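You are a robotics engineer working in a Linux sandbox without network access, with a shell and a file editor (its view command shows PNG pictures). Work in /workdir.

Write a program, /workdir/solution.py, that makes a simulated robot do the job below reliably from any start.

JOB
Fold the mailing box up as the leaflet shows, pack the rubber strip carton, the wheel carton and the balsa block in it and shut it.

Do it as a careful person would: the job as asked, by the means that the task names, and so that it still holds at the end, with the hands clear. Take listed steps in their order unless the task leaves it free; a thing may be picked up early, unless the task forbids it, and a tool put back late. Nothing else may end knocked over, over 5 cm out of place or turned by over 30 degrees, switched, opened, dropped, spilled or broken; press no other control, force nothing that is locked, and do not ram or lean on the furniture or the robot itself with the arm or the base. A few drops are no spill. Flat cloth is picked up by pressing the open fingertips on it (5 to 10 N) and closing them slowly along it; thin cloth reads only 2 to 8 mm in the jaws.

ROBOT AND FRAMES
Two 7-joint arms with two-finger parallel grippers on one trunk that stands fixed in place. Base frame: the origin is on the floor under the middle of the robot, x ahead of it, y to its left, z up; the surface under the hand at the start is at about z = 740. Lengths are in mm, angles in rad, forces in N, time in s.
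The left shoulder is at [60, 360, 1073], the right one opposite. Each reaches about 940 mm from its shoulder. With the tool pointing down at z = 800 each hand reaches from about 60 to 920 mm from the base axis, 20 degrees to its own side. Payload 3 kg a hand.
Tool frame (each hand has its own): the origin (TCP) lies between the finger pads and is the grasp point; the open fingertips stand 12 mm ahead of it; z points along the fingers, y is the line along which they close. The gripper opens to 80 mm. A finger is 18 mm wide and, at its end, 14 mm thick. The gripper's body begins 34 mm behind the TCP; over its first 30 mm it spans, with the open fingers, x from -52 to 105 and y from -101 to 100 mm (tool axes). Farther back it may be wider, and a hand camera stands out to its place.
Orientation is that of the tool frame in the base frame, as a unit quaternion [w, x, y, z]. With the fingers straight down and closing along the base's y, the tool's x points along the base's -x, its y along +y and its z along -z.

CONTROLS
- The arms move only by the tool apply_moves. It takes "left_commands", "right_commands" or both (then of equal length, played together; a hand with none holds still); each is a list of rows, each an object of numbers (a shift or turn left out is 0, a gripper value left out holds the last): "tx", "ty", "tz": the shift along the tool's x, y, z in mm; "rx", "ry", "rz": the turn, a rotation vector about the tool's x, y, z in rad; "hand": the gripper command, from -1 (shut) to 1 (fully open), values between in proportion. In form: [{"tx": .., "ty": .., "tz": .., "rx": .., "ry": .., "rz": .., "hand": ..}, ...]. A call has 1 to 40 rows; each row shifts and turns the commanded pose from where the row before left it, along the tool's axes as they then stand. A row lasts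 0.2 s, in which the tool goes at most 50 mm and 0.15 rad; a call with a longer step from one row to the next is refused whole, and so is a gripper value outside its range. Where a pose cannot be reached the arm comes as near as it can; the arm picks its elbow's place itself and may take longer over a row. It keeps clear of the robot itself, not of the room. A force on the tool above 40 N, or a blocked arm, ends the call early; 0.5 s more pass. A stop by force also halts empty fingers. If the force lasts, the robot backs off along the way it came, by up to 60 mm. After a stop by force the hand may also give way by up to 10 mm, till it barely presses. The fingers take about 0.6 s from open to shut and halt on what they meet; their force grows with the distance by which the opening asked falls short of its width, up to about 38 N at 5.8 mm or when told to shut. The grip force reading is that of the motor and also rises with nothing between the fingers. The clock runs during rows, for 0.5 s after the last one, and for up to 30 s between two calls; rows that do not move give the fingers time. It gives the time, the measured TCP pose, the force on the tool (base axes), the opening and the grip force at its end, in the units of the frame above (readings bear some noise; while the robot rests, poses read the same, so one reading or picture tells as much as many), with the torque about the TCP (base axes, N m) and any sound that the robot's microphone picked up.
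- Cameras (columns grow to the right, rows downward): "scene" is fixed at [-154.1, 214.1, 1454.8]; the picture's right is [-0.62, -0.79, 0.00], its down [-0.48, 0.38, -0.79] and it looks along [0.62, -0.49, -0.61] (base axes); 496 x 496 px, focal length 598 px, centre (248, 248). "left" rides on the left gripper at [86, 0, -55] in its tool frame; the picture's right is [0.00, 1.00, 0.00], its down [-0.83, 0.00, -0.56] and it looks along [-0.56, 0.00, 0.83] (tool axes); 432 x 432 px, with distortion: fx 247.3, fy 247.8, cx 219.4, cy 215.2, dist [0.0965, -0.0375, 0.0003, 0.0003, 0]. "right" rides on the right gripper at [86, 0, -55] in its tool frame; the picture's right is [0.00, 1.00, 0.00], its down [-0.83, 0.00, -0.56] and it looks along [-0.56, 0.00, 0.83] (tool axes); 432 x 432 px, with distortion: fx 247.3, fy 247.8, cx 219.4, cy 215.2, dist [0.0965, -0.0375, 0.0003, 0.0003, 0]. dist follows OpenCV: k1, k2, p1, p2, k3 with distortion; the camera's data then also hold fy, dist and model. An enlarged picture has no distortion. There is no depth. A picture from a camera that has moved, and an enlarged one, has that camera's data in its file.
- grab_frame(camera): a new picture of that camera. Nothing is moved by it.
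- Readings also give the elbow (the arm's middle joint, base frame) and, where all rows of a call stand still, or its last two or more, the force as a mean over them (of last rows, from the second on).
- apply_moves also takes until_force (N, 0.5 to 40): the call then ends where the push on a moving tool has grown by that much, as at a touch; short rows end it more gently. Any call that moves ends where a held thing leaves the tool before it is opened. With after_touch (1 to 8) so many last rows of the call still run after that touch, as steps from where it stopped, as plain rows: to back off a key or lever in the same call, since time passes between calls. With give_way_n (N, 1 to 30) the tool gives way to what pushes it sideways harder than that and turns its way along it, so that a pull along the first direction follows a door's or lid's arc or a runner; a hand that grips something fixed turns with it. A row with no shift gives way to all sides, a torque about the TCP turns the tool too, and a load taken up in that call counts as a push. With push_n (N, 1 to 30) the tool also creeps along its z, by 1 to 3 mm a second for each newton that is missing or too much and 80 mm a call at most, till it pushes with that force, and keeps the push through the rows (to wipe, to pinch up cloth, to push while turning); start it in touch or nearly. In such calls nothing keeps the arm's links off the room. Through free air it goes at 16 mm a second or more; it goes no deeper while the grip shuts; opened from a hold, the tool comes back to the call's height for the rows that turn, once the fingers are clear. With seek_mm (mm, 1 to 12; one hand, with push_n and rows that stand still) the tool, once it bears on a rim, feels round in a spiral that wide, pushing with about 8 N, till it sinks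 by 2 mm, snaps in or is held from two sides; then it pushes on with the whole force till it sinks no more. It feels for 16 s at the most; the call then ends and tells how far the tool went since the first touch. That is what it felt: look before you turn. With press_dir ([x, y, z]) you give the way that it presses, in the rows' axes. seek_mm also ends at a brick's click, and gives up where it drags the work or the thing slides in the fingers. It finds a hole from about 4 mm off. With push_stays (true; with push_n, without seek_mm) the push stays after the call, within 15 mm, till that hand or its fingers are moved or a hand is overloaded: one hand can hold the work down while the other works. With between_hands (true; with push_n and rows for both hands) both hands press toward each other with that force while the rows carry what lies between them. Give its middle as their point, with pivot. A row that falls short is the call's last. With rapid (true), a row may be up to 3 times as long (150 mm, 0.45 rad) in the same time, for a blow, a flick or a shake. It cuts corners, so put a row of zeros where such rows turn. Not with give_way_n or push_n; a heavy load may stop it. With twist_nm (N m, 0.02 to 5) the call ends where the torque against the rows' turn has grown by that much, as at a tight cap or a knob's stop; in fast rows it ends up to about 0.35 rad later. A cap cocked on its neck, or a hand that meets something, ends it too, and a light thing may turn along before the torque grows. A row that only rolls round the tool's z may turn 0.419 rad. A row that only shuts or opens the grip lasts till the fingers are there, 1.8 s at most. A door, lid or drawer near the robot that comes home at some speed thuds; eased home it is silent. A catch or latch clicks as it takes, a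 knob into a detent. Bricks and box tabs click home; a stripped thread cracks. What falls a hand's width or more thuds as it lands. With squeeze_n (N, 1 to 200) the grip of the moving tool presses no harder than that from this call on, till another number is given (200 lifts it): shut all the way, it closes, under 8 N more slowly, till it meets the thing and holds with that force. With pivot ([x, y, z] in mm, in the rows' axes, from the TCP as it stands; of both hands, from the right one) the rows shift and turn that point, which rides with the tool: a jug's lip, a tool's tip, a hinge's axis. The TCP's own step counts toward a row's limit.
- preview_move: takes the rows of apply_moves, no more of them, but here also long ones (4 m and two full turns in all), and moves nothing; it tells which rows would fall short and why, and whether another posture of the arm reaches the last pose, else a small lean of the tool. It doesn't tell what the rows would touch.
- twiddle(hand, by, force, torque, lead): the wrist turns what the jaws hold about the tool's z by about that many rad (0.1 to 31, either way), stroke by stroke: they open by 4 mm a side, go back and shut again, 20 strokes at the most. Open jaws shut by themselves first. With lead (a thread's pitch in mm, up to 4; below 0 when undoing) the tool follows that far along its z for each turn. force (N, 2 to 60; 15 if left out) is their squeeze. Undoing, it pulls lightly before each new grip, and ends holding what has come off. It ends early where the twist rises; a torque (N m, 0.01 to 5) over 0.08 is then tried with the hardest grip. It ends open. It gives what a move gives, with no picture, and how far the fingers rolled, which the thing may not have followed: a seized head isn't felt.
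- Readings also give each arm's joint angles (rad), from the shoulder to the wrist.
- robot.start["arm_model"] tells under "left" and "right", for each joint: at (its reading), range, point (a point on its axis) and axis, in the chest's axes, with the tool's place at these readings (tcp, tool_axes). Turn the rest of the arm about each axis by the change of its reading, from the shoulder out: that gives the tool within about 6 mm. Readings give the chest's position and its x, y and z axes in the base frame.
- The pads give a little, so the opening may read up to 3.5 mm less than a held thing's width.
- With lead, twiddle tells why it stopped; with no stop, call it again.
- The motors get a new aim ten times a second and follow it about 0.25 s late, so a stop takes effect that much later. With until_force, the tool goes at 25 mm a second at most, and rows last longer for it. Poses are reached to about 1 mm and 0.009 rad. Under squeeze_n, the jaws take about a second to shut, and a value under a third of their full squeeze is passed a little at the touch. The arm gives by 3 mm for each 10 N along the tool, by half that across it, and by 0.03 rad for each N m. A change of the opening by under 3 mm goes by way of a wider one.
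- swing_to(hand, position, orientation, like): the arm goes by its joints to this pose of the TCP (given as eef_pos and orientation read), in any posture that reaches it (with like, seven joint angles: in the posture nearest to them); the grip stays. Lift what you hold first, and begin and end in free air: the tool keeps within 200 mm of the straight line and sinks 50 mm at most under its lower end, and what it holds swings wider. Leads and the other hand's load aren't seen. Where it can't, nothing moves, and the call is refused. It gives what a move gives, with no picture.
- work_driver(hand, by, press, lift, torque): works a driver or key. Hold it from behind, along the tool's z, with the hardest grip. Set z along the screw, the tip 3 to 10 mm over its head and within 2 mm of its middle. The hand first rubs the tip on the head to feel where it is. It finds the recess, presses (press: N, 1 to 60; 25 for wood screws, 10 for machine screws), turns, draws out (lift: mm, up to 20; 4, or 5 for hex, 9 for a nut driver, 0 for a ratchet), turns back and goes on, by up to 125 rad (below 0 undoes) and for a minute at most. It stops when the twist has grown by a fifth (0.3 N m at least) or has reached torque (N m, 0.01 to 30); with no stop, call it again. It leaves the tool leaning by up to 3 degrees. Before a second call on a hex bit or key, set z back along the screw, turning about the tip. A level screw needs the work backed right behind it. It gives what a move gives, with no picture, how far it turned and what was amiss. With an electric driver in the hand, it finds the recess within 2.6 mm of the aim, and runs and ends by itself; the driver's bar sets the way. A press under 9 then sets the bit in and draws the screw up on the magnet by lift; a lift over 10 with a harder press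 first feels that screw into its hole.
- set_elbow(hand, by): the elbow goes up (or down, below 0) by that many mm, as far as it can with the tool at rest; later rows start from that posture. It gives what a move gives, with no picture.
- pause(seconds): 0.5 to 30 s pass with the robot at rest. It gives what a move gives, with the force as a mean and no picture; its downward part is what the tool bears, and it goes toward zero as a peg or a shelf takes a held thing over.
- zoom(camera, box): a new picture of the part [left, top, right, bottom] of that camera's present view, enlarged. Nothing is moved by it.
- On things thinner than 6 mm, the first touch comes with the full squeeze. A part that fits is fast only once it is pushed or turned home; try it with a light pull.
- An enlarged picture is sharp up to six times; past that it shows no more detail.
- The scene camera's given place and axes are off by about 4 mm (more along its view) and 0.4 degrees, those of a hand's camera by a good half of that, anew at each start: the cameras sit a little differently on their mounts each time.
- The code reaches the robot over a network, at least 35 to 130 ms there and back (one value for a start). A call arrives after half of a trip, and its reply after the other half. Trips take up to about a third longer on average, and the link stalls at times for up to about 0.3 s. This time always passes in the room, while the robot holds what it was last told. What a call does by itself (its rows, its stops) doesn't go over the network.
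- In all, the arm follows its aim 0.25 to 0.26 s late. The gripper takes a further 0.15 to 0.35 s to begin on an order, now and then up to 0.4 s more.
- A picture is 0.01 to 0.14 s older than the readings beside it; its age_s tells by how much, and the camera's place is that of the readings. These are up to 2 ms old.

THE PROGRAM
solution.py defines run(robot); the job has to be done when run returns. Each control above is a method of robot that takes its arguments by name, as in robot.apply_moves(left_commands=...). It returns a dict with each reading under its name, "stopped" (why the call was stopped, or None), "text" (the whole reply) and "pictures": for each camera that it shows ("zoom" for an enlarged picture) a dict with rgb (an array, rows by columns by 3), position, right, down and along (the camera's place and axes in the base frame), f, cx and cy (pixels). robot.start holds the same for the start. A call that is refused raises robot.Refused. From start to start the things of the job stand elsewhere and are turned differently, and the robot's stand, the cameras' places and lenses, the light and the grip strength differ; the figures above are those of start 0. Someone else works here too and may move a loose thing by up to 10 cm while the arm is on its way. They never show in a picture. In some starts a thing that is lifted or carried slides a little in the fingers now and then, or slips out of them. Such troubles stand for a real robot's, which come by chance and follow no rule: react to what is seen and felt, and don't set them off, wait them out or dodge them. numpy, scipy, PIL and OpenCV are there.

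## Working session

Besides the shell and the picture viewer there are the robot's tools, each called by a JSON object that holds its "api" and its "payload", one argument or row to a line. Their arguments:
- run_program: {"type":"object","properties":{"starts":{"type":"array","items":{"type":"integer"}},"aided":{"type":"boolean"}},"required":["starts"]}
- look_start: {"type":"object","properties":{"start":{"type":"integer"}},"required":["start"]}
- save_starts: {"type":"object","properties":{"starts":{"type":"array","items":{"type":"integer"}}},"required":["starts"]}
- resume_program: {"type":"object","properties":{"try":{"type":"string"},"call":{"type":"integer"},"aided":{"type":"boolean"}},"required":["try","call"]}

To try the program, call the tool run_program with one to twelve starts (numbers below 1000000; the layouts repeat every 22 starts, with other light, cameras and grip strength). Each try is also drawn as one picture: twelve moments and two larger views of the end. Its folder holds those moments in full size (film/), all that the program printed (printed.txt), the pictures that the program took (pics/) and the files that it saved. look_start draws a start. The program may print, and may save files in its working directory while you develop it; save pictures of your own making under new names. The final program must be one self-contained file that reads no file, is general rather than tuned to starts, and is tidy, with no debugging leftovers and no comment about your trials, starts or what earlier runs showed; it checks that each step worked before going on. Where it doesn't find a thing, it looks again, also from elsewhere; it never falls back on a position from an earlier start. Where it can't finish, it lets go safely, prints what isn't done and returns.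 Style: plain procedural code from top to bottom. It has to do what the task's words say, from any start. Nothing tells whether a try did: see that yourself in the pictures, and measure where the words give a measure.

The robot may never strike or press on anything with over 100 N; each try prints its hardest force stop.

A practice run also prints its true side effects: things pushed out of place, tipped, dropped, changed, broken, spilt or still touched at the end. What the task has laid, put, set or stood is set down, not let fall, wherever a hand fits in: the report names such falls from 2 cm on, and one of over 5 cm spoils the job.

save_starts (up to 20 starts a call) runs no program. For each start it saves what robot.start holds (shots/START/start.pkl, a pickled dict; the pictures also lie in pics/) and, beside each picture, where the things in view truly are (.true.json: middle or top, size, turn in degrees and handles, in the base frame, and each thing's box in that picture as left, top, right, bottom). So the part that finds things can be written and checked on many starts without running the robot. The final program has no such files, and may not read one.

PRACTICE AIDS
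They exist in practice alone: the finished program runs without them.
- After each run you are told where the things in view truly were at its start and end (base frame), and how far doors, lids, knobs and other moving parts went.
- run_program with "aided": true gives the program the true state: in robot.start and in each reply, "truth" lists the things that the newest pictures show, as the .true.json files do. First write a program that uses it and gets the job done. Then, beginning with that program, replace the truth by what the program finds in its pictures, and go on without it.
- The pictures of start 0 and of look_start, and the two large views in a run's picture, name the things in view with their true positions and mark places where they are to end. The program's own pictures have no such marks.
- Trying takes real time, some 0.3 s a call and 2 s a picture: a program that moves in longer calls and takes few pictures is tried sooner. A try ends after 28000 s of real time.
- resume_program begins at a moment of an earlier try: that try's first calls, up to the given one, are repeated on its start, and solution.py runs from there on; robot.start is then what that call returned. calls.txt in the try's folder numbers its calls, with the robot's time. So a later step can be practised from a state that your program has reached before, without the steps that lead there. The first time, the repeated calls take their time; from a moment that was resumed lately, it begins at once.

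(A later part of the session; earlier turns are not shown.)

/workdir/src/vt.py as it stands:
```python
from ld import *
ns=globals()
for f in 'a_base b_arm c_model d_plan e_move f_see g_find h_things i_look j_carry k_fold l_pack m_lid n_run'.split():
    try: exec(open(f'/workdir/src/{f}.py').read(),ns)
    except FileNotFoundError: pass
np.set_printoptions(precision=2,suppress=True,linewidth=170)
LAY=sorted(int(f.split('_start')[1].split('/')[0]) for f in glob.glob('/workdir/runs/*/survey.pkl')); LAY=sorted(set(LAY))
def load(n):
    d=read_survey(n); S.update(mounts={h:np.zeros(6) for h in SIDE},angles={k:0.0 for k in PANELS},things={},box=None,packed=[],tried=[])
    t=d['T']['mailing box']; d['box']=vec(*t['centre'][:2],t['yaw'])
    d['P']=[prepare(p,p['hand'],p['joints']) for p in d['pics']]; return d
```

```bash
cd /workdir/src; cat j_carry.py k_fold.py
```

```text
# ---------------------------------------------------------------- holding and shifting the box

def press_options(points, cameras=(90, -90), width=20, lean=0, toward=0, height=CARD, cost=0):
    """Ways to hold the box down with the fingertips."""
    options = []
    for x, y in points:
        for camera in cameras:
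            rotation = tool(camera, lean, toward)
            point = vec(x, y, height + half_width(rotation, UP))
            if map_at(S["table"], to_base(point)) > 20:
                touch = tips_at(point, rotation)
                options.append(dict(poses=[raised(touch, HOVER - point[2]), touch], point=point, rotation=rotation, width=width, cost=cost))
    return options


def press(hold, force=19):
    hand, touch = hold["hand"], tips_at(hold["point"], hold["rotation"])
    move(hand, [raised(touch, 55), raised(touch, 4)], grip=hold["width"])
    move(hand, [(2 * S["aim"][hand][0] - pose_of(hand)[0] - 6 * UP, touch[1])], step=1.3)
    bear_down(hand, force)


def pinch_option(sx, y, rotation, **more):
    point = vec(96.5 * sx, y, 23)
    grasp = tips_at(point, rotation)
    return dict(more, poses=[raised(grasp, HOVER - 23), grasp], point=point, rotation=rotation, sx=sx)


def pinch(option):
    """Takes a side wall between the fingers. The wall comes upright, and the box shifts to suit."""
    hand, grasp = option["hand"], tips_at(option["point"], option["rotation"])
    move(hand, [raised(grasp, 50)], grip=30 if S["packed"] else 44)
    move(hand, [grasp], step=25)
    set_grip(hand, 0)
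    if not 1.2 < width_of(hand) < 6:
        raise RuntimeError("the side wall is not between the fingers")


def taken_cells(names):
    """The map cells under the named things and under all that is no part of the job."""
    return np.any([draw_thing(name, S["things"][name]) for name in names] + [S["clutter"][0][1] == 0], 0)


def best_places(places, costs, now):
    """The cheapest places that differ well from each other and from the present one."""
    best = [now]
    for place in places[np.argsort(costs)]:
        if len(best) < 16 and all(np.linalg.norm((place - other) * [1, 1, 2]) > 40 for other in best):
            best.append(place)
    return best[1:]


def places_for_box():
    """Places to which the box can slide without touching anything, the handiest for the arms first."""
    rim = np.vstack(cv2.findContours(draw_box(S["box"]), cv2.RETR_LIST, cv2.CHAIN_APPROX_NONE)[0])[::3, 0, ::-1]
    rim = to_box(np.c_[MAP_CORNER + CELL * rim, np.zeros(len(rim))])
    free = distance_from(taken_cells(S["things"]))

    def spread(points, places):
        c, s = cos(places[:, 2:]), sin(places[:, 2:])
        return places[:, None, :2] + np.dstack([c * points[:, 0] - s * points[:, 1], s * points[:, 0] + c * points[:, 1]])

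    places = np.stack(np.meshgrid(np.arange(360, 680, 15.0), np.arange(-330, 300, 15.0), np.arange(-30, 91, 10.0)), -1).reshape(-1, 3)
    borne = vec((-90, -80), (90, -80), (-90, 80), (90, 80), (0, 200 if S["packed"] else -120))
    places = places[map_at(S["table"], spread(borne, places)).min(1) > 12]
    least = np.minimum(map_at(free, spread(rim, S["box"][None])) - 3, 12)
    for share in np.linspace(1, 0.1, 10):
        places = places[(map_at(free, spread(rim, S["box"] + share * (places - S["box"]))) >= least).all(1)]
    middle = spread(vec((0, 110 if S["packed"] else -30)), places)[:, 0]
    cost = (((middle - [500, 0]) / [70, 150]) ** 2).sum(1) + (places[:, 2] / 30) ** 2 + (((places - S["box"]) / [300, 300, 90]) ** 2).sum(1)
    cost += (np.maximum(40 - map_at(free, spread(rim, places)).min(1), 0) / 18) ** 2
    cost += (np.maximum(300 - map_at(S["clutter"][-1][1], places), 0) / 30) ** 2
    cost += (np.maximum(210 - spread(rim, places)[..., 0].min(1), 0) / 20) ** 2
    return best_places(places, cost, S["box"])


def carry_options(place):
    options = []
    for sx in (sx for sx in SIDES if S["angles"][SIDES[sx]] > 60):
        for camera in (90, -90):
            option = pinch_option(sx, 28, tool(camera), spare=list(PANELS))
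            option["poses"] += [tips_at(option["point"], option["rotation"], S["box"] + share * (place - S["box"])) for share in (0.5, 1)]
            options.append(option)
    return options


def carry(chosen, place):
    """Slides the box to a place by a side wall."""
    go(chosen)
    glance(chosen)
    work, start = chosen[0], S["box"]
    pinch(work)
    move(work["hand"], [tips_at(work["point"], work["rotation"], start + share * (place - start)) for share in np.linspace(0.1, 1, 10)], step=20)
    S["box"] = place.copy()
    set_grip(work["hand"], 30)
    lift(work["hand"])
    find_box()


def get_ready(options_for, *arguments):
    """Brings the hands over a step's start. Where no postures reach, the box is first shifted to where some do."""
    chosen, here = choose(*options_for(*arguments)), S["box"]
    for place in places_for_box() if chosen is None else []:
        way = choose(carry_options(place))
        S["box"] = place
        suits = way and choose(*options_for(*arguments))
        S["box"] = here
        if suits:
            carry(way, place)
            chosen = choose(*options_for(*arguments))
            break
    go(chosen)
    return chosen


# ---------------------------------------------------------------- folding the sides, ears, wings and flap

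def length_of(name):
    """From a panel's crease to its far edge."""
    _, crease, outward, outline = PANELS[name]
    return ((np.array(outline) - crease) @ heading(outward)[:2]).max()


def edge_pose(name, work, out, height):
    """Shut fingertips at a height, their face at a distance outward of a panel's crease."""
    _, crease, outward, _ = PANELS[name]
    way = heading(outward)
    point = vec(*crease, height) + work["at"] * abs(heading(outward + 90)) + (out + half_width(work["rotation"], way)) * way
    return tips_at(point, work["rotation"])


def pushing_pose(name, work, angle):
    """Where the fingers stand when they have pushed a panel round to an angle."""
    if name in EARS.values():
        sx, sy = next(key for key in EARS if EARS[key] == name)
        rotation, shift = panel_frames(dict(S["angles"], **{name: angle}))[name]
        fingers = work["rotation"]
        away = -panel_frames(dict(S["angles"], **{name: max(angle, 20)}))[name][0][:, 2] * [1, 1, 0]
        corner = sum(half * fingers[:, k] * np.clip(3 * fingers[:, k] @ away, -1, 1) for k, half in ((0, 9), (1, 13.3)))
        return tips_at(rotation @ vec(124 * sx, 108.6 * sy, 0) + shift + corner * [1, 1, 0], fingers)
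    length = length_of(name)
    if angle > 90:
        return edge_pose(name, work, (length - 11) * cos(angle) - 0.5 * sin(angle), 1.5 + (length - 11) * sin(angle) + 0.5 * cos(angle))
    return edge_pose(name, work, length * cos(angle) + 1.5 * sin(angle) - np.interp(angle, [40, 60, 90], [6, 3, 2]),
                     max(length * sin(angle) - np.interp(angle, [40, 60, 90], [7, 10, 11]), 2))


def fold_options(name):
    """The ways to push a panel round with one hand while the other holds the box down."""
    (x, y), outward = PANELS[name][1:3]
    if name in EARS.values():
        works = [dict(rotation=tool(camera, lean, camera + 180), cost=1.5 * lean) for camera in (90, -90, 0, 180) for lean in (0, 20)]
        holds = (press_options([(0, -0.8 * y)]) + press_options([(0, 148 if y < 0 else -105)], cost=5)
                 + press_options([(0, 245)], cost=20))
    elif name in SIDES.values():
        works = [dict(at=at, rotation=tool(camera), cost=15 * (camera % 180 == 0)) for at in (-62, 62) for camera in (90, -90, outward + 180)]
        holds = press_options([(-x / 8, -52), (-x / 8, 52)], width=44) + press_options([(-0.6 * x, -58), (-0.6 * x, 58)], cost=25)
    elif name in WINGS.values():
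        works = [dict(at=181, rotation=tool(-90)), dict(at=243, rotation=tool(90))]
        holds = (press_options([(-x / 4, 245)], [90], lean=25, toward=90) + press_options([(-0.63 * x, 255)], [90], cost=10)
                 + press_options([(-0.63 * x, 168)], [-90], cost=10) + press_options([(-0.63 * x, 152)], [-90], cost=30))
    else:
        works = [dict(at=at, rotation=tool(camera)) for at in (-58, 58) for camera in (90, 90 - 90 * np.sign(at))]
        holds = sum((press_options([(at, 185)], [90 - 90 * np.sign(at)]) + press_options([(at, 163)], [-90], cost=25) for at in (-58, 58)), [])
    for work in works:
        first = pushing_pose(name, work, -22) if name in EARS.values() else edge_pose(name, work, length_of(name) + 13, 1)
        hover = raised(first, TABLE + HOVER + TIP - first[0][2])
        work.update(poses=[hover, first, pushing_pose(name, work, 90), pushing_pose(name, work, 155)], spare=[name])
    return works, holds


def feel_edge(name, work, length):
    """Slides the fingertips in just above the table till they bear on a panel's edge.

    Gives the edge's distance from the crease and the fingertips' height, or None if no edge lies there.
    """
    hand, way = work["hand"], heading(PANELS[name][2])
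    move(hand, [edge_pose(name, work, length + 13, 60), edge_pose(name, work, length + 13, 4)], grip=0)
    move(hand, [edge_pose(name, work, length + 9, 2.5)], step=3)
    height = 1.2 - 0.7 * (tips_of(hand)[2] - 2.5)
    for out in np.arange(length + 3, length - 14, -4):
        move(hand, [edge_pose(name, work, out, height)], step=2.5)
        if force_on(hand) @ way > 3.5:
            found = out + (pose_of(hand)[0] - S["aim"][hand][0]) @ frame()[1] @ way
            return np.clip(found, length - 4, length + 3), height
        height += 0.6 * (1.2 - tips_of(hand)[2])
    return None


def raise_edge(name, work):
    """Lifts a panel by its edge, if it lies flat, so that it stays up far enough for the fingers to get behind it."""
    hand = work["hand"]
    for bite in (6.5, 8, 8):
        felt = feel_edge(name, work, length_of(name))
        if felt is None:
            return
        length, height = felt
        arc = [edge_pose(name, work, (length - bite) * cos(angle), (length - bite + 3) * sin(angle) + height)
               for angle in (0, 3, 7, 13, 20, 27, 34, 42)]
        move(hand, arc[:6], step=5)
        if force_on(hand) @ heading(PANELS[name][2]) > 2.5:
            move(hand, arc[6:] + [edge_pose(name, work, length + 4, length / 2), edge_pose(name, work, length + 6, 5)], step=9)
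            move(hand, [edge_pose(name, work, length + 3, height + 1), edge_pose(name, work, length - 3, height + 1)], step=3)
            return
        move(hand, [edge_pose(name, work, length + 13, length / 2)], step=12)
    raise RuntimeError(f"the {name} slips off the fingers")


def stand_up(name, over, least):
    """Folds a panel well past upright, so that it springs back to no less than the least angle."""
    chosen = work, hold = get_ready(fold_options, name)
    hand, begin = work["hand"], -22 if name in EARS.values() else 14
    glance(chosen)
    press(hold)
    if name in EARS.values():
        move(hand, [raised(pushing_pose(name, work, begin), 50), pushing_pose(name, work, begin)], grip=0)
    else:
        raise_edge(name, work)
    if S["angles"][name] > 45 and name not in SIDES.values():      # a side that goes further over bends its ears back
        over = min(over + 5 * S["failures"], 176)
    move(hand, [pushing_pose(name, work, angle) for angle in np.r_[begin:50:7, 50:over - 6:13]], step=12)
    move(hand, [pushing_pose(name, work, over)], step=3)
    call("pause", seconds=10)
    move(hand, [pushing_pose(name, work, angle) for angle in np.linspace(over, 0.66 * over - 35, 5)[1:]], step=20)
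    S["angles"][name] = 45.0
    lift(hand)
    lift(hold["hand"])
    S["angles"][name] = standing_angle(find_box(), name)
    if S["angles"][name] < least:
        raise RuntimeError(f"the {name} does not stay up")


# ---------------------------------------------------------------- rolling the front wall

def roll_point(front, top, inner, along):
    """A point along the inner wall, outward of the front crease and up, with the three creases at these angles."""
    angles = np.cumsum([front, top, inner])
    return vec(45, 6.7, along) @ np.c_[cos(angles), sin(angles)] + [0, 1.5]


def jaw_pose(work, out, height, width=0, lean=0):
    """Jaws that close across the front wall, the inner finger's far face at a distance outward of the front crease."""
    rotation = turn(heading(0), lean) @ work["rotation"]
    return tips_at(vec(work["at"], -79 - out, height) - (width / 2 + 13.3) * turn(heading(0), lean)[:, 1], rotation)


def side_pose(work, out, height):
    """Shut fingertips outward of the side that the other hand does not hold."""
    return tips_at(vec(-work["pair"] * (107 + out), -50, height), work["rotation"])


def roll_options():
    works = [dict(at=at, pair=sx, rotation=tool(camera), cost=abs(at) / 2, spare=["front wall", "wall top", "inner wall", SIDES[-sx]])
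             for at in (-25, -5, 5, 25) for sx in SIDES for camera in (0, 180)]
    for work in works:
        work["poses"] = [jaw_pose(work, 109, HOVER), side_pose(work, 26, 35), jaw_pose(work, 109, 1), jaw_pose(work, 0, 85, 44), jaw_pose(work, -40, 6, 44)]
    return works, [pinch_option(sx, 50, tool(90, 15, 90), pair=sx, spare=[SIDES[sx]]) for sx in SIDES]


def raise_front_wall(work):
    """Lifts the front wall by its edge and lets it settle, then gets behind it and opens the jaws under its edge."""
    hand = work["hand"]
    shapes = (0, 0, 0), (2, 1, 1), (5, 2, 1), (9, 3, 2), (16, 5, 4), (28, 9, 7), (42, 13, 10), (54, 16, 12)
    bites = vec((4.5, 0), (4.5, 0), (4.5, 0), (4, 0.5), (3.5, 2), (3, 4), (2.5, 5.5), (2.5, 6.5))
    for harder in (0, 1.5, 2.5):
        length, height = feel_edge("front wall", work, 95.5) or (95.5, 2.0)
        edge = np.array([roll_point(*shape, length - 51.7) for shape in shapes])
        move(hand, [jaw_pose(work, *point) for point in edge - bites + [-harder, height - 1.8]], step=9)
        move(hand, [jaw_pose(work, *point) for point in (edge[6] - [0, 7], edge[5] - [0, 7], (length + 3, edge[4, 1]), (length + 3, 16))], step=20)
        move(hand, [jaw_pose(work, *point) for point in edge[4:] - [2, 11]], step=14)
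        move(hand, [S["aim"][hand]], grip=44, rest=6)
        if np.linalg.norm(force_on(hand)) > 2.2:
            return
    raise RuntimeError("the front wall slips off the fingers")


def roll_front_wall():
    """Brings the front wall up, rolls its top and the inner wall over the ears and presses the tabs home."""
    chosen = work, hold = get_ready(roll_options)
    hand, clicks = work["hand"], S["clicks"]
    glance(chosen)
    pinch(hold)
    bear_down(hold["hand"], 20)
    move(hand, [side_pose(work, 26, 85), side_pose(work, 26, 35)], grip=0)      # a side that sags lifts its ear into the roll
    move(hand, [side_pose(work, 0, 35)], step=6, rest=5)
    move(hand, [side_pose(work, 16, 40), side_pose(work, 16, 85), jaw_pose(work, 109, 85)])
    raise_front_wall(work)
    S["angles"].update({"front wall": 52.0, "wall top": 55.0, "inner wall": 34.0})
    shapes = (77, 20, 10, 34), (81, 35, 13, 33), (83, 52, 16, 32), (85, 66, 22, 32), (86, 76, 30, 32)
    move(hand, [jaw_pose(work, *roll_point(*shape), 44, lean) for shape, lean in zip(shapes, (4, 4, 0, 0, -4))], step=8)
    move(hand, [jaw_pose(work, out, up, 44) for out, up in ((-37, 34), (-39, 27), (-40, 18), (-40, 6))], step=6)
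    move(hand, [jaw_pose(work, -16.3, 6)], step=2, grip=0, rest=5)
    if not 5 < width_of(hand) < 12:
        raise RuntimeError("the inner wall did not fold down")
    set_grip(hand, 30)
    move(hand, [jaw_pose(work, -16.3, 60)])
    move(hand, [jaw_pose(work, -16.3, 52)], grip=0, rest=3)
    move(hand, [jaw_pose(work, -16.3, 41.5)], step=2, rest=2)
    lift(hand)
    set_grip(hold["hand"], 30)
    lift(hold["hand"])
    if S["clicks"] == clicks:
        raise RuntimeError("the tabs did not click home")
    S["angles"].update({"front wall": 89.0, "wall top": 87.0, "inner wall": 94.0})
    S["angles"].update(dict.fromkeys([*SIDES.values(), EARS[-1, -1], EARS[1, -1]], 89.0))
```

```bash
cd /workdir/src; cat l_pack.py m_lid.py n_run.py x_dev.py; cat mk mkd lg dry.sh
```

```text
# ---------------------------------------------------------------- packing

GRASP = 7.0                 # fingertip height at which a thing is taken
CARRY = 56.0                # how far it is lifted to pass over the box's walls


def between(start, end, share):
    return start[0] + share * (end[0] - start[0]), start[1] @ Rotation.from_rotvec(share * rotation_vector(start[1].T @ end[1])).as_matrix()


def transfer_option(name, rotation, place, final, height, **more):
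    """A way to take a thing with the tool turned so in the thing's frame, and to set it down at a place and level."""
    point = vec(0, 0, GRASP + half_width(rotation, UP))
    grasp, put = tips_at(point, rotation, S["things"][name]), tips_at(point + final * UP, rotation, place)
    way = [between(raised(grasp, height), raised(put, height - final), share) for share in (0, 0.33, 0.67, 1)]
    turned = np.degrees(np.linalg.norm(rotation_vector(grasp[1].T @ put[1])))
    poses = [raised(grasp, HOVER), grasp, *way, put]
    return [dict(more, poses=poses, point=point, rotation=rotation, place=place, height=height, cost=more.get("cost", 0) + turned / 10)] * int(turned < 160)


def pack_options(name):
    place = vec(*to_base(THINGS[name][1])[:2], S["box"][2] + THINGS[name][1][2])
    return sum((transfer_option(name, tool(camera), place + [0, 0, yaw], CARD, CARRY, spare=[name, "bottom"])
                for camera in (0, 180) for yaw in (0, 180)), []), None


def fetch_options(name, place):
    """Ways to move a thing on the table; the hand may lean to reach far, and may span a short thing's length."""
    cameras = [0, 180, 25, -25, 155, -155] + [90, -90] * (THINGS[name][0][0] < 72)
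    return sum((transfer_option(name, tool(camera, lean, camera + 180), place, 0, 34, spare=[name], cost=lean + 20 * (camera % 180 != 0))
                for camera in cameras for lean in (0, 18, 30, 40)), []), None


def places_for_thing(name):
    """Free places near a thing, the handiest first."""
    now = S["things"][name]
    places = now + np.stack(np.meshgrid(np.arange(-240, 241, 15), np.arange(-240, 241, 15), [-45, 0, 45]), -1).reshape(-1, 3)
    free = distance_from(taken_cells(set(S["things"]) - {name}) | draw_box(S["box"]))
    places = places[(map_at(free, places) > 55) & (map_at(S["table"], places) > 48)]
    reach = np.min([np.hypot(places[:, 0] - 60, places[:, 1] - 360 * side) for side in SIDE.values()], 0)
    cost = np.linalg.norm((places - now) * [1, 1, 0.5], axis=1) + 3 * np.maximum(reach - 720, 0)
    return best_places(places, cost + 2 * np.maximum(80 - map_at(free, places), 0) + 2 * np.maximum(150 - map_at(S["clutter"][-1][1], places), 0), now)


def transfer(name, work):
    """Takes the thing under the hovering hand and sets it down at the option's place."""
    hand, before, put = work["hand"], S["things"][name], work["poses"][-1]
    place = search_thing(name, [take_picture(hand)], before, 160, 2)
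    if place is None:
        find_thing(name, [look_from(before[:2], 440, BASE)])
        raise RuntimeError(f"the {name} is not where it was")
    place[2] = before[2] + (place[2] - before[2] + 90) % 180 - 90
    S["things"][name] = place
    if np.linalg.norm(place - before) > 20:
        raise RuntimeError(f"the {name} has moved")
    width = THINGS[name][0][int(abs(work["rotation"][1, 1]) > 0.5)]
    grasp = tips_at(work["point"], work["rotation"], place)
    move(hand, [raised(grasp, 28)], grip=min(width + 20 + 40 * abs(work["rotation"][0, 1]), 80))
    if move(hand, [grasp], step=5, until_force=5):
        raise RuntimeError(f"the fingers met something beside the {name}")
    set_grip(hand, 0)
    if abs(width_of(hand) - width + 1.5) > 4:
        raise RuntimeError(f"the {name} is not between the fingers")
    try:
        move(hand, [raised(grasp, work["height"]), work["poses"][-2]], step=30)
        move(hand, [raised(put, 14)], step=15)
    finally:
        S["things"][name] = vec(*pose_of(hand)[0][:2], place[2])
    if width_of(hand) < width - 6:
        raise RuntimeError(f"the {name} has slipped out")
    move(hand, [raised(put, -5)], step=3, until_force=3)
    set_grip(hand, min(width + 6, 80))
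    lift(hand)
    S["things"][name] = work["place"]
    search_thing(name, [take_picture(hand)], work["place"], 90, 2)


def pack(name):
    """Packs a thing. One that an upright hand cannot take where it lies is first moved to a handier place."""
    here = S["things"][name]
    for place in places_for_thing(name) if choose(*pack_options(name)) is None else []:
        way = choose(*fetch_options(name, place))
        S["things"][name] = place
        suits = way and choose(*pack_options(name))
        S["things"][name] = here
        if suits:
            go(way)
            transfer(name, way[0])
            break
    transfer(name, get_ready(pack_options, name)[0])
    del S["things"][name]
    S["packed"].append(name)


# ---------------------------------------------------------------- the lid

def on_lid(back, slope, along):
    """A point (y, z) of the lid's outer face, with the back wall at an angle and the lid at a slope to the table."""
    return vec(79, 1.5) + 45 * heading(back)[:2] + along * heading(slope)[:2] + 1.5 * heading(slope - 90)[:2]


def on_flap(slope, flap):
    """The point of the flap's outer face at which it is pushed, with the back wall upright."""
    return vec(79, 46.5) + 148 * heading(slope)[:2] + 25 * heading(slope + flap)[:2] + 1.5 * heading(slope + flap - 90)[:2]


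def finger_pose(option, y, z, lean):
    """An open hand that leans away from the box, with the near corners of its fingertips at a point (y, z)."""
    away = option["away"]
    return tips_at(vec(option["at"], y + away * 9 * cos(lean), z - 9 * sin(lean)), turn(heading(180), away * lean) @ option["rotation"])


def lid_options():
    """One hand works the lid with one finger while the rest of it passes beside the box; the other is at the front wall."""
    works = [dict(at=125 * sx, away=1, pair=sx, rotation=tool(camera), spare=list(PANELS)) for sx in SIDES for camera in (90, -90)]
    holds = [dict(at=25 * sx, away=-1, pair=sx, rotation=tool(-90), spare=list(PANELS)) for sx in SIDES]
    for work in works:
        ways = (305, HOVER, 0), (305, 21, 0), (230, 110, 0), (155, 150, 0), (300, 55, 25), (215, 90, 25), (124, 122, 25), (126, 9, 25), (40, 53, 25)
        work["poses"] = [finger_pose(work, *way) for way in ways]
    for hold in holds:
        hold["poses"] = [finger_pose(hold, *way) for way in ((-110, HOVER, 40), (-80.5, 39, 40), (-116, 90, 15), (-66, 55, 15))]
    return works, holds


def raise_lid(work):
    """Lifts the lid by its flap, gets behind it, swings it upright and then raises the back wall by their crease."""
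    hand = work["hand"]

    def round_crease(ways):
        return [finger_pose(work, 124 + radius * cos(angle), 1.5 + radius * sin(angle), lean) for radius, angle, lean in ways]

    move(hand, [finger_pose(work, 305, 21, 0)], grip=80)
    move(hand, round_crease([(166, 7.3, 0), (153, 9.5, 0)]), step=6, rest=2)
    S["angles"]["lid"] = max(S["angles"]["lid"], 25.0)
    move(hand, round_crease([(152, angle, 0) for angle in (15, 25, 35, 45, 55, 65, 78)]), step=12, rest=3)
    move(hand, round_crease([(156, 60, 0), (170, 40, 0), (200, 25, 15), (190, 16, 25)]), step=25)
    move(hand, round_crease([(125, angle, 25) for angle in (18, 30, 45)] + [(124, 60, 25), (123, 75, 25), (122, 89, 25)]), step=12, rest=3)
    move(hand, [finger_pose(work, y, z, 25) for y, z in ((123, 70), (126, 30), (130, 9.5))], step=15)
    bite = 0                                    # the finger lifts the crease by friction, so it has to bear on it
    for y in np.arange(126, 112, -2.5):
        move(hand, [finger_pose(work, y, 9.5, 25)], step=3, rest=3)
        if force_on(hand)[1] > 4:
            bite = 126 - y
            break
    S["angles"].update({"back wall": 50.0, "lid": 45.0})
    arc = (8, 86, 8, 1), (20, 86, 8, 1), (35, 88, 8, 0.9), (50, 98, 8, 0.7), (65, 115, 8, 0.5), (80, 133, 9, 0.4), (89, 145, 11, 0.4)
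    move(hand, [finger_pose(work, *on_lid(back, slope, along) - [share * bite, 0], 25) for back, slope, along, share in arc], step=5, rest=3)


def shut_lid():
    """Brings the lid over, tucks its flap in behind the inner wall and presses it home."""
    chosen = work, hold = get_ready(lid_options)
    hand, other = work["hand"], hold["hand"]
    glance(chosen)
    move(other, [finger_pose(hold, -92, 39, 40)], grip=80)
    move(other, [finger_pose(hold, -80.5, 39, 40)], step=4)
    raise_lid(work)
    move(hand, [finger_pose(work, *on_lid(90, slope, along), 25) for slope, along in ((150, 25), (155, 32), (160, 35))], step=5, rest=4)
    if not 1.5 < np.linalg.norm(force_on(hand)) < 14:
        raise RuntimeError("the lid does not come over")
    move(other, [finger_pose(hold, -110, 42, 40), finger_pose(hold, -116, 90, 15), finger_pose(hold, *on_flap(160, 40), 15)], step=20)
    move(other, [finger_pose(hold, *on_flap(160, flap), 15) for flap in (60, 75, 90)], step=4)
    move(hand, [finger_pose(work, *on_lid(90, 165, 35), 25)], step=4)
    move(other, [finger_pose(hold, *on_flap(slope, 108), 15) for slope in (161, 167)], step=3, rest=2)
    move(hand, [finger_pose(work, *on_lid(90, 174, 35), 25)], step=3)
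    move(other, [finger_pose(hold, -82, 60, 15), finger_pose(hold, -110, 75, 25), hold["poses"][0]], step=15)
    bear_down(hand, 13)
    home = tips_of(hand)[2] < 53.5
    lift(hand, 200)
    picture = look_from(vec(0, 0), 420)
    fit_box([picture])
    colours, shown = from_above(picture, to_base(grid_points((-70, -55), (36, 28), CELL, 48 - TABLE)))
    if not home or not shown.any() or (colours[shown][:, 0] > -0.22).mean() > 0.05:     # the things or the table still show
        raise RuntimeError("the lid does not stay shut")
    S["angles"].update({"back wall": 90.0, "lid": 90.0, "flap": 90.0})


# ---------------------------------------------------------------- the job

def job_steps():
    """The steps in the leaflet's order; the side that the arms reach where the blank lies comes first."""
    sides = sorted(SIDES.values(), key=lambda name: choose(*fold_options(name)) is None)
    return ([(f"fold up the {name}", stand_up, name, 139, 66) for name in sides]
            + [(f"fold in the {name}", stand_up, name, 156 + 6 * sy, 84 + 6 * sy) for (_, sy), name in EARS.items()]
            + [("roll in the front wall", roll_front_wall)]
            + [(f"pack the {name}", pack, name) for name in THINGS]
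            + [(f"crease the {name}", stand_up, name, 160, 87) for name in WINGS.values()]
            + [("crease the flap", stand_up, "flap", 100, 42), ("shut the lid", shut_lid)])


def attempt(title, step, *arguments):
    """Does a step, and after a mishap backs off, looks again and repeats it. Tells whether it got done."""
    S["tried"] = []
    for failures in range(7):
        S["failures"] = failures
        try:
            if failures:
                back_off()
                if step is not survey:
                    find_box()
            step(*arguments)
            return True
        except (RuntimeError, S["robot"].Refused) as mishap:
            print(f"{title}: {mishap}")
    return False


def withdraw():
    back_off()
    go(choose([{"poses": [PARK["left"]], "hand": "left"}]))


def run(robot):
    S.update(robot=robot, readings=dict(robot.start), clicks=0, box=None, things={}, packed=[], tried=[],
             angles=dict.fromkeys(PANELS, 0.0), mounts={hand: np.zeros(6) for hand in SIDE}, clutter=[(275, np.zeros(MAP_SHAPE))])
    S["aim"] = {hand: pose_of(hand) for hand in SIDE}
    steps = job_steps() if attempt("find the box and the things", survey) else [("the whole job", None)]
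    while steps and steps[0][1] and attempt(*steps[0]):
        steps.pop(0)
    try:
        withdraw()
    except (RuntimeError, robot.Refused) as mishap:
        print(f"withdraw the hands: {mishap}")
    print("Not done: " + ", ".join(title for title, *_ in steps) if steps else "The box is packed and shut.")


# ================================================================ development overlay
import pickle, base64, zlib, time, traceback
np.set_printoptions(precision=1, suppress=True, linewidth=200)
D = dict(n=0, T={}, pics=[], step=0, verbose=True, resume=None, stop=None)
SH = {'left side': 'LS', 'right side': 'RS', 'left front ear': 'LF', 'right front ear': 'RF', 'left back ear': 'LB', 'right back ear': 'RB',
      'front wall': 'FW', 'wall top': 'WT', 'inner wall': 'IW', 'back wall': 'BW', 'lid': 'LID', 'left lid wing': 'LW', 'right lid wing': 'RW', 'lid flap': 'FL'}
def log(*a):
    D.setdefault('log', []).append(f"[{D['n']} {S['readings']['t']:.0f}s] " + ' '.join(str(x) for x in a))
    open('log.txt', 'a').write(D['log'][-1] + '\n')
def angs():
    return ' '.join(f"{v}{D['T']['mailing box ' + k]['now']:.0f}" for k, v in SH.items() if 'mailing box ' + k in D['T'] and abs(D['T']['mailing box ' + k]['now']) > 1.5)
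def boxerr():
    t = D['T'].get('mailing box')
    if t is None or S['box'] is None: return ''
    return f"box off {to_box(t['centre'])[:2]} yaw {t['yaw'] - S['box'][2]:.1f} z {t['centre'][2] - 741:.0f} tilt {t['tilt']}"
def short(o): return o['hand'][0] + (str(round(np.degrees(np.arctan2(*o['rotation'][1::-1, 0])))) + (f"@{o['at']}" if 'at' in o else '') + (f"@{o['point'][0]:.0f},{o['point'][1]:.0f}" if 'point' in o else '') if 'rotation' in o else '-')
_call = call
def call(control, **a):
    try: r = _call(control, **a)
    except S['robot'].Refused as e:
        log('REFUSED', control, str(e)[:200]); raise
    D['n'] += 1
    for t in r.get('truth') or []: D['T'][t['name']] = t
    if r['stopped']: log('STOP', control, r['stopped'][:110])
    for line in r['text'].split('\n'):
        if 'heard' in line: log('SOUND', line[:100])
    if D['verbose'] and control in ('apply_moves', 'pause') and S['box'] is not None:
        h = next((k[:-9] for k in a if k.endswith('_commands')), D.get('h', 'left')); D['h'] = h
        log('   .', h[0], 'tips', tips_of(h), 'F', force_on(h), f'w {width_of(h):.1f}', '| other F', force_on(OTHER[h]), '|', angs(), '|', boxerr())
    return r
_take = take_picture
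def take_picture(hand):
    p = dict(call("grab_frame", camera=hand)["pictures"][hand]); j = {arm: joints_of(arm) for arm in SIDE}
    D['pics'].append(dict(p, hand=hand, joints=j, n=D['n'], T=dict(D['T']), box=None if S['box'] is None else S['box'].copy(), angles=dict(S['angles']), mounts=dict(S['mounts']), things=dict(S['things'])))
    return prepare(p, hand, j)
_go = go
def go(options):
    if options: log('go', *[short(o) for o in options])
    _go(options)
_fit = fit_box
def fit_box(pictures, **k):
    before = S['box'].copy(); ok = _fit(pictures, **k); log('fit', ok, S['fit'], 'moved', S['box'] - before, boxerr()); return ok
_sa = standing_angle
def standing_angle(picture, name):
    a = _sa(picture, name); log('angle', name, a, f"score {S['score']:.2f}", '|', angs()); return a
_st = search_thing
def search_thing(name, pictures, middle, reach, cell):
    p = _st(name, pictures, middle, reach, cell); t = D['T'].get(name)
    if p is not None or reach != 170: log('thing', name, p, f"score {S['score']:.2f}", '' if t is None or p is None else f"err {p[:2] - t['centre'][:2]} {(p[2] - t['yaw'] + 90) % 180 - 90:.0f}"); return p
_carry = carry
def carry(chosen, place):
    log('CARRY', S['box'], place); _carry(chosen, place)
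_attempt = attempt
def attempt(title, step, *a):
    if D['stop'] is not None and D['step'] >= D['stop']: return False
    log('=====', D['step'], title); t0 = time.process_time()
    ok = _attempt(title, step, *a); D['step'] += 1
    log('done' if ok else 'FAILED', title, f'cpu {time.process_time() - t0:.0f}', angs(), boxerr())
    pickle.dump(dict(S={k: v for k, v in S.items() if k not in ('robot', 'readings')}, n=D['n'], step=D['step'], T=D['T'], done=D.setdefault('done', []) + [title]), open(f"state{D['step']:02d}.pkl", 'wb'))
    D['done'].append(title)
    if step is survey: pickle.dump(dict(pics=D['pics'], T=D['T']), open('survey.pkl', 'wb'))
    return ok
_print = print
def print(*a):
    log('PRINT', *a); _print(f"[{D['n']}]", str(a[0])[:130] if 'Traceback' not in str(a[0]) and 'line' not in str(a[0]) else a[0], *a[1:])
_run = run
def run(robot):
    for t in robot.start.get('truth') or []: D['T'][t['name']] = t
    try:
        if D['resume'] is None: _run(robot)
        else:
            st = pickle.loads(zlib.decompress(base64.b64decode(D['resume'])))
            S.update(st['S'], tried=[], robot=robot, readings=dict(robot.start)); D.update(n=st['n'], step=st['step'], T=st['T'], done=st['done'])
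            if 'experiment' in globals(): experiment()
            else:
                steps = [s for s in job_steps() if s[0] not in D['done']]
                while steps and attempt(*steps[0]): steps.pop(0)
                withdraw(); print('left:', [s[0] for s in steps])
    except Exception:
        print(traceback.format_exc()[-900:])
    pickle.dump(D['pics'], open('pics.pkl', 'wb'))
    _print('t', S['readings']['t'], angs())
#!/bin/sh
cd /workdir/src; cat "$@" > /workdir/solution.py
#!/usr/bin/env python3
# mkd [state.pkl] [extra files]: builds the dev solution
import sys,pickle,zlib,base64
src=''.join(open(f'/workdir/src/{f}.py').read() for f in 'a_base b_arm c_model d_plan e_move f_see g_find h_things i_look j_carry k_fold l_pack m_lid n_run x_dev'.split())
for a in sys.argv[1:]:
    if a.endswith('.pkl'):
        raw=open(a,'rb').read(); st=pickle.loads(raw); print('resume at call',st['n'],'after',st['done'][-1])
        src+=f"\nD['resume']={base64.b64encode(zlib.compress(raw)).decode()!r}\n"
    elif a.endswith('.py'): src+=open(a).read()
    else: src+='\n'+a+'\n'
open('/workdir/solution.py','w').write(src); compile(src,'s','exec')
#!/bin/sh
# lg RUN FROM TO [width] [sed-expr to drop]: compact log between call numbers; angles only when changed
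python3 - "$@" <<'P'
import sys,re
run,a,b=sys.argv[1],int(sys.argv[2]),int(sys.argv[3]); w=int(sys.argv[4]) if len(sys.argv)>4 else 170
last={}
for l in open(f'/workdir/runs/{run}/log.txt'):
    m=re.match(r'\[(\d+) \d+s\]',l)
    if not m or not a<=int(m[1])<=b: continue
    l=m[1]+l[m.end():].rstrip()
    for x,y in (('box off',''),('other F','o'),(' tilt 0',''),(' z 0',''),(' z 1',''),(' . ',' '),(' tips','')): l=l.replace(x,y)
    if ' F [' in l:
        def f(m):
            if last.get(m[1])==m[2]: return ''
            last[m[1]]=m[2]; return m[0]
        l=re.sub(r'\b(LS|RS|LF|RF|LB|RB|FW|WT|IW|BW|LID|LW|RW|FL)(-?\d+)',f,l)
        l=re.sub(r'-?\d+\.\d*',lambda m:str(round(float(m[0]))) ,l) if w!=171 else l
    print(re.sub(r' +',' ',l).replace('[ ','[').replace(' ]',']')[:w])
P
cd /workdir/src; export OMP_NUM_THREADS=1 OPENBLAS_NUM_THREADS=1; (python3 dry.py $1 > /tmp/d1.txt 2>&1 &  python3 dry.py $2 > /tmp/d2.txt 2>&1; wait); cat /tmp/d1.txt /tmp/d2.txt
```

```bash
cd /workdir/src; ./mkd; cat /tmp/t2.py; cat dry.py | head -60
```

```text
import sys; sys.argv=['x']
exec(open('/workdir/src/vp.py').read())
d=load(17); S['box']=d['box']
for name in THINGS:
    t=d['T'][name]; S['things'][name]=vec(*t['centre'][:2],t['yaw'])
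map_table(d['P']); pts=grid_points(MAP_CORNER,MAP_SHAPE,CELL,0)
rgb=np.zeros((*MAP_SHAPE,3)); w=np.zeros(MAP_SHAPE)
for P in d['P']:
    sh=in_view(P,pts)*(500/np.linalg.norm(pts-P['position'],axis=-1))**4; rgb+=sample(P['rgb'],project(P,pts))*sh[...,None]; w+=sh
im=(rgb/np.maximum(w,1e-9)[...,None]).astype(np.uint8); im=cv2.resize(im,None,fx=2,fy=2)
for (h,a),c in zip(S['clutter'],((0,0,255),(0,255,0),(255,0,0))):
    cv2.drawContours(im,cv2.findContours(cv2.resize((a==0).astype(np.uint8),None,fx=2,fy=2),cv2.RETR_LIST,cv2.CHAIN_APPROX_NONE)[0],-1,c,1)
t=d['T']['box leaflet']; print(t)
c=to_base(vec((1,1,0),(1,-1,0),(-1,-1,0),(-1,1,0))*t['size']/2,(*t['centre'][:2],t['yaw'])); cv2.polylines(im,[2*to_cells(c)],True,(255,0,255),1)
o=transfer_option('rubber strip carton', tool(-155, 30, 25), vec(733,109,123), 0, 34)[0]; j,ok=posture_for('left',o['poses'][1],15); b=balls_of('left',j)
for q,r in zip(b,BALLS[:,4]):
    if q[2]-r<TABLE+275: cv2.circle(im,tuple(2*to_cells(q)),int(r/2),(0,255,255),1)
print(np.c_[b[:21]-[0,0,740],BALLS[:21,4]].round())
save([[im[::-1,::-1]]])
import sys,time; sys.path.insert(0,'/workdir/src')
exec(open('/workdir/src/vt.py').read())
def go(c):
    if c is None: raise RuntimeError('infeasible')
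def carry(way,place): print('\n    carry',way[0]['hand'][0],way[0]['sx'],place,end=' '); S['box']=place
def transfer(name,w):
    if w['height']<50: print('\n    fetch',S['things'][name],w['place'],short(w),w['cost'].round(),end=' ')
    S['things'][name]=w['place']
def short(o): return o['hand'][0]+str(round(np.degrees(np.arctan2(*o['rotation'][1::-1,0]))))+(f"@{o['at']}" if 'at' in o else '')+(f"@{o['point'][1]:.0f}" if 'point' in o else '') if 'rotation' in o else '-'
for n in [int(a) for a in sys.argv[1:]] or LAY:
    d=load(n); S['box']=d['box']; t0=time.time()
    for name in THINGS:
        t=d['T'][name]; S['things'][name]=vec(*t['centre'][:2],t['yaw'])
    map_table(d['P']); print('\n==',n,S['box'],end=' ')
    for title,step,*a in job_steps():
        f={stand_up:fold_options,roll_front_wall:roll_options,pack:pack_options,shut_lid:lid_options}[step]
        if f is None: continue
        if step is pack:
            try: pack(*a); print(a[0][:2],end=' | ')
            except RuntimeError: print('\n    FAIL',title,S['things'].pop(a[0]),end=' '); S['packed'].append(a[0])
            continue
        try: w,h=get_ready(f,*a[:1]); print(''.join(x[0] for x in title.split()[-3:] if x not in('the','up','in')),short(w),short(h),end=' | ')
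        except RuntimeError: print('\n    FAIL',title,S['things'].get(a[0]) if a else '',end=' ')
        if step is stand_up: S['angles'][a[0]]=a[1]
        if step is pack: del S['things'][a[0]]; S['packed'].append(a[0])
        if step is roll_front_wall: S["angles"].update({"front wall": 89.0, "wall top": 87.0, "inner wall": 94.0})
    print(round(time.time()-t0),'s',flush=True)
```

{"api": "run_program", "payload": {
  "starts": [0,2,12,13,14,15,16,17,18,19,20,21],
  "aided": true
}}

```text
start 0: the program ran to its end; ended at 912 s after 432 calls; force stops 0; side effects: none; picture: runs/058_start0/film.png
truly, at the start (base frame, mm): mailing box middle [507.0, -232.0, 741.0], turned -5.0 degrees; rubber strip carton middle [337.0, -560.0, 754.0], turned -128.0 degrees; mailing box inside top [507.0, -230.0, 743.0], turned -5.0 degrees; wheel carton middle [457.0, -584.0, 753.0], turned -27.0 degrees; balsa block middle [475.0, -472.0, 752.0], turned -179.0 degrees; mailing box right lid wing middle [633.0, -41.0, 741.0], turned to 0.0 degrees (shut 90.0, open 0.0); mailing box lid middle [524.0, -35.0, 741.0], turned to 0.0 degrees (shut 90.0, open 0.0); mailing box lid flap middle [533.0, 57.0, 741.0], turned to 0.0 degrees (shut 90.0, open 0.0); mailing box right back ear middle [634.0, -142.0, 741.0], turned to 0.0 degrees (shut 90.0, open 0.0); mailing box back wall middle [516.0, -131.0, 741.0], turned to -0.0 degrees (shut 90.0, open 0.0); mailing box left lid wing middle [416.0, -22.0, 741.0], turned to 0.0 degrees (shut 90.0, open 0.0); tail fin middle [692.0, 164.0, 770.0], turned -90.0 degrees; thumb nut middle [625.0, 172.0, 751.0], turned 90.0 degrees; propeller unit middle [561.0, 200.0, 771.0], turned -90.0 degrees; wing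 strut middle [687.0, 200.0, 775.0], turned -90.0 degrees; mailing box left back ear middle [397.0, -121.0, 741.0], turned to 0.0 degrees (shut 90.0, open 0.0)
truly, at the end (base frame, mm): mailing box middle [438.0, -212.0, 741.0], turned 23.0 degrees; rubber strip carton middle [388.0, -212.0, 757.0], turned 175.0 degrees; mailing box inside top [438.0, -210.0, 743.0], turned 23.0 degrees; wheel carton middle [384.0, -271.0, 756.0], turned -67.0 degrees; balsa block middle [450.0, -264.0, 755.0], turned -156.0 degrees; polishing cloth middle [393.0, -761.0, 754.0], its own corners [[282.0, -688.0, 755.0], [308.0, -775.0, 741.0], [508.0, -782.0, 741.0], [452.0, -673.0, 741.0]], 38% lying open; fuselage middle [643.0, 350.0, 797.0], turned -90.0 degrees
truly, parts that move: mailing box right lid wing turns from 90 (shut) to 0 (open) degrees: 0 at the start, 0 to 153.6 on the way, 91.2 at the end; mailing box lid turns from 90 (shut) to 0 (open) degrees: 0 at the start, -0.2 to 75.7 on the way, 33.6 at the end; mailing box lid flap turns from 90 (shut) to 0 (open) degrees: 0 at the start, 0 to 94.8 on the way, 54.1 at the end; mailing box right back ear turns from 90 (shut) to 0 (open) degrees: 0 at the start, -3.4 to 157.4 on the way, 93.9 at the end; mailing box back wall turns from 90 (shut) to 0 (open) degrees: -0 at the start, -0.4 to 91.9 on the way, 39.1 at the end; mailing box left lid wing turns from 90 (shut) to 0 (open) degrees: 0 at the start, -0.1 to 155.3 on the way, 92.2 at the end; mailing box left back ear turns from 90 (shut) to 0 (open) degrees: 0 at the start, 0 to 157.4 on the way, 93.6 at the end; mailing box inner wall turns from 90 (shut) to 0 (open) degrees: 0 at the start, -1.5 to 108.9 on the way, 94.7 at the end
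[98] fold up the right side: the right side does not stay up
[391] shut the lid: the lid does not come over
[399] shut the lid: the box is not to be seen
[407] shut the lid: the box is not to be seen
[412] shut the lid: the box is not to be seen
[419] shut the lid: the box is not to be seen
[426] shut the lid: the box is not to be seen
[431] shut the lid: the box is not to be seen
[432] Not done: shut the lid
t 911.5 LS89 RS89 LF90 RF90 LB94 RB94 FW89 WT84 IW95 BW39 LID34 LW92 RW91 FL54

start 2: the program ran to its end; ended at 1024 s after 521 calls; force stops 0; side effects: none; picture: runs/058_start2/film.png
truly, at the start (base frame, mm): mailing box middle [524.0, 206.0, 741.0], turned 15.0 degrees; rubber strip carton middle [699.0, -30.0, 754.0], turned 109.0 degrees; mailing box inside top [523.0, 208.0, 743.0], turned 15.0 degrees; wheel carton middle [518.0, -177.0, 753.0], turned -87.0 degrees; balsa block middle [470.0, -57.0, 752.0], turned -93.0 degrees; mailing box back wall middle [498.0, 305.0, 741.0], turned to -0.0 degrees (shut 90.0, open 0.0); mailing box left back ear middle [383.0, 275.0, 741.0], turned to 0.0 degrees (shut 90.0, open 0.0); mailing box left side middle [408.0, 177.0, 741.0], turned to 0.0 degrees (shut 90.0, open 0.0); mailing box lid middle [474.0, 398.0, 741.0], turned to 0.0 degrees (shut 90.0, open 0.0); mailing box left lid wing middle [367.0, 374.0, 741.0], turned to 0.0 degrees (shut 90.0, open 0.0); polishing cloth middle [493.0, -311.0, 754.0], its own corners [[381.0, -238.0, 755.0], [408.0, -325.0, 741.0], [607.0, -332.0, 741.0], [552.0, -223.0, 741.0]], 38% lying open; mailing box right back ear middle [613.0, 334.0, 741.0], turned to 0.0 degrees (shut 90.0, open 0.0); mailing box inner wall middle [562.0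, 58.0, 741.0], turned to 0.0 degrees (shut 90.0, open 0.0); mailing box right side middle [639.0, 236.0, 741.0], turned to 0.0 degrees (shut 90.0, open 0.0); mailing box right lid wing middle [579.0, 429.0, 741.0], turned to 0.0 degrees (shut 90.0, open 0.0); mailing box front wall middle [549.0, 108.0, 741.0], turned to -0.0 degrees (shut 90.0, open 0.0)
truly, at the end (base frame, mm): mailing box middle [517.0, 200.0, 742.0], turned 17.0 degrees; rubber strip carton middle [699.0, -30.0, 754.0], turned 109.0 degrees; mailing box inside top [516.0, 202.0, 743.0], turned 17.0 degrees; wheel carton middle [518.0, -177.0, 753.0], turned -87.0 degrees; balsa block middle [470.0, -57.0, 752.0], turned -93.0 degrees; dust cover middle [487.0, -512.0, 760.0], its own corners [[569.0, -440.0, 743.0], [596.0, -522.0, 741.0], [381.0, -551.0, 743.0], [507.0, -434.0, 741.0]], 25% lying open; mailing box lid flap middle [430.0, 477.0, 742.0], turned to 0.1 degrees (shut 90.0, open 0.0); propeller unit middle [661.0, 650.0, 771.0], turned -90.0 degrees; mailing box lid middle [457.0, 389.0, 742.0], turned to 0.0 degrees (shut 90.0, open 0.0); mailing box right lid wing middle [561.0, 425.0, 742.0], turned to 0.1 degrees (shut 90.0, open 0.0)
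truly, parts that move: mailing box back wall turns from 90 (shut) to 0 (open) degrees: -0 at the start, -0.1 to 0.3 on the way, -0 at the end; mailing box left back ear turns from 90 (shut) to 0 (open) degrees: 0 at the start, -0.5 to 159.3 on the way, 94.2 at the end; mailing box left side turns from 90 (shut) to 0 (open) degrees: 0 at the start, 0 to 134.4 on the way, 80.1 at the end; mailing box lid turns from 90 (shut) to 0 (open) degrees: 0 at the start, -0.2 to 0.1 on the way, 0 at the end; mailing box left lid wing turns from 90 (shut) to 0 (open) degrees: 0 at the start, 0 to 0.2 on the way, 0.1 at the end; mailing box right back ear turns from 90 (shut) to 0 (open) degrees: 0 at the start, -0.7 to 155.5 on the way, 91.7 at the end; mailing box inner wall turns from 90 (shut) to 0 (open) degrees: 0 at the start, -1.5 to 109.5 on the way, 58.2 at the end; mailing box right side turns from 90 (shut) to 0 (open) degrees: 0 at the start, 0 to 134.6 on the way, 80.5 at the end
[108] fold in the left back ear: no safe way for the arms
[127] fold in the left back ear: the left back ear does not stay up
[209] roll in the front wall: the tabs did not click home
[259] roll in the front wall: the front wall slips off the fingers
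[310] roll in the front wall: the front wall slips off the fingers
[361] roll in the front wall: the front wall slips off the fingers
[412] roll in the front wall: the front wall slips off the fingers
[463] roll in the front wall: the front wall slips off the fingers
[515] roll in the front wall: the front wall slips off the fingers
[520] Not done: roll in the front wall, pack the rubber strip carton, pack the wheel carton, pack the balsa block, crease the left wing,
t 1023.5 LS80 RS80 LF87 RF86 LB94 RB92 FW51 WT52 IW58

start 12: the program ran to its end; ended at 93 s after 40 calls; force stops 0; side effects: spares pack is still touched; picture: runs/058_start12/film.png
truly, at the start (base frame, mm): mailing box middle [489.0, -255.0, 741.0], turned 20.0 degrees; rubber strip carton middle [512.0, -609.0, 754.0], turned 177.0 degrees; mailing box inside top [488.0, -254.0, 743.0], turned 20.0 degrees; wheel carton middle [618.0, -506.0, 753.0], turned 86.0 degrees; balsa block middle [342.0, -562.0, 752.0], turned -109.0 degrees; mailing box lid middle [420.0, -69.0, 741.0], turned to 0.0 degrees (shut 90.0, open 0.0); mailing box back wall middle [454.0, -160.0, 741.0], turned to -0.0 degrees (shut 90.0, open 0.0); mailing box right lid wing middle [522.0, -29.0, 741.0], turned to 0.0 degrees (shut 90.0, open 0.0); mailing box right back ear middle [565.0, -119.0, 741.0], turned to 0.0 degrees (shut 90.0, open 0.0); mailing box left front ear middle [413.0, -394.0, 741.0], turned to -0.0 degrees (shut 90.0, open 0.0); mailing box lid flap middle [388.0, 17.0, 741.0], turned to 0.0 degrees (shut 90.0, open 0.0); polishing cloth middle [393.0, -761.0, 754.0], its own corners [[282.0, -688.0, 755.0], [308.0, -775.0, 741.0], [508.0, -782.0, 741.0], [452.0,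 -673.0, 741.0]], 38% lying open; mailing box left lid wing middle [317.0, -104.0, 741.0], turned to 0.0 degrees (shut 90.0, open 0.0); mailing box left back ear middle [342.0, -201.0, 741.0], turned to 0.0 degrees (shut 90.0, open 0.0); mailing box right side middle [601.0, -214.0, 741.0], turned to 0.0 degrees (shut 90.0, open 0.0); mailing box inner wall middle [542.0, -399.0, 741.0], turned to 0.0 degrees (shut 90.0, open 0.0)
truly, at the end (base frame, mm): mailing box middle [493.0, -254.0, 741.0], turned 19.0 degrees; rubber strip carton middle [512.0, -609.0, 754.0], turned 177.0 degrees; mailing box inside top [492.0, -252.0, 743.0], turned 19.0 degrees; wheel carton middle [618.0, -506.0, 753.0], turned 86.0 degrees; balsa block middle [342.0, -562.0, 752.0], turned -109.0 degrees; mailing box front wall middle [526.0, -350.0, 742.0], turned to 0.0 degrees (shut 90.0, open 0.0); mailing box wall top middle [534.0, -375.0, 742.0], turned to -0.0 degrees (shut 90.0, open 0.0); mailing box inner wall middle [542.0, -399.0, 742.0], turned to -0.0 degrees (shut 90.0, open 0.0); mailing box right side middle [606.0, -216.0, 742.0], turned to 0.0 degrees (shut 90.0, open 0.0); mailing box right front ear middle [639.0, -314.0, 742.0], turned to 0.0 degrees (shut 90.0, open 0.0); mailing box left side middle [397.0, -287.0, 764.0], turned to 77.2 degrees (shut 90.0, open 0.0); mailing box left front ear middle [431.0, -386.0, 763.0], turned to 0.0 degrees (shut 90.0, open 0.0); mailing box left back ear middle [364.0, -191.0, 763.0], turned to 0.0 degrees (shut 90.0, open 0.0); mailing box back wall middle [460.0, -158.0, 742.0], turned to 0.0 degrees (shut 90.0, open 0.0); mailing box left lid wing middle [325.0, -99.0, 742.0], turned to 0.0 degrees (shut 90.0, open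 0.0); mailing box lid middle [429.0, -66.0, 742.0], turned to -0.1 degrees (shut 90.0, open 0.0)
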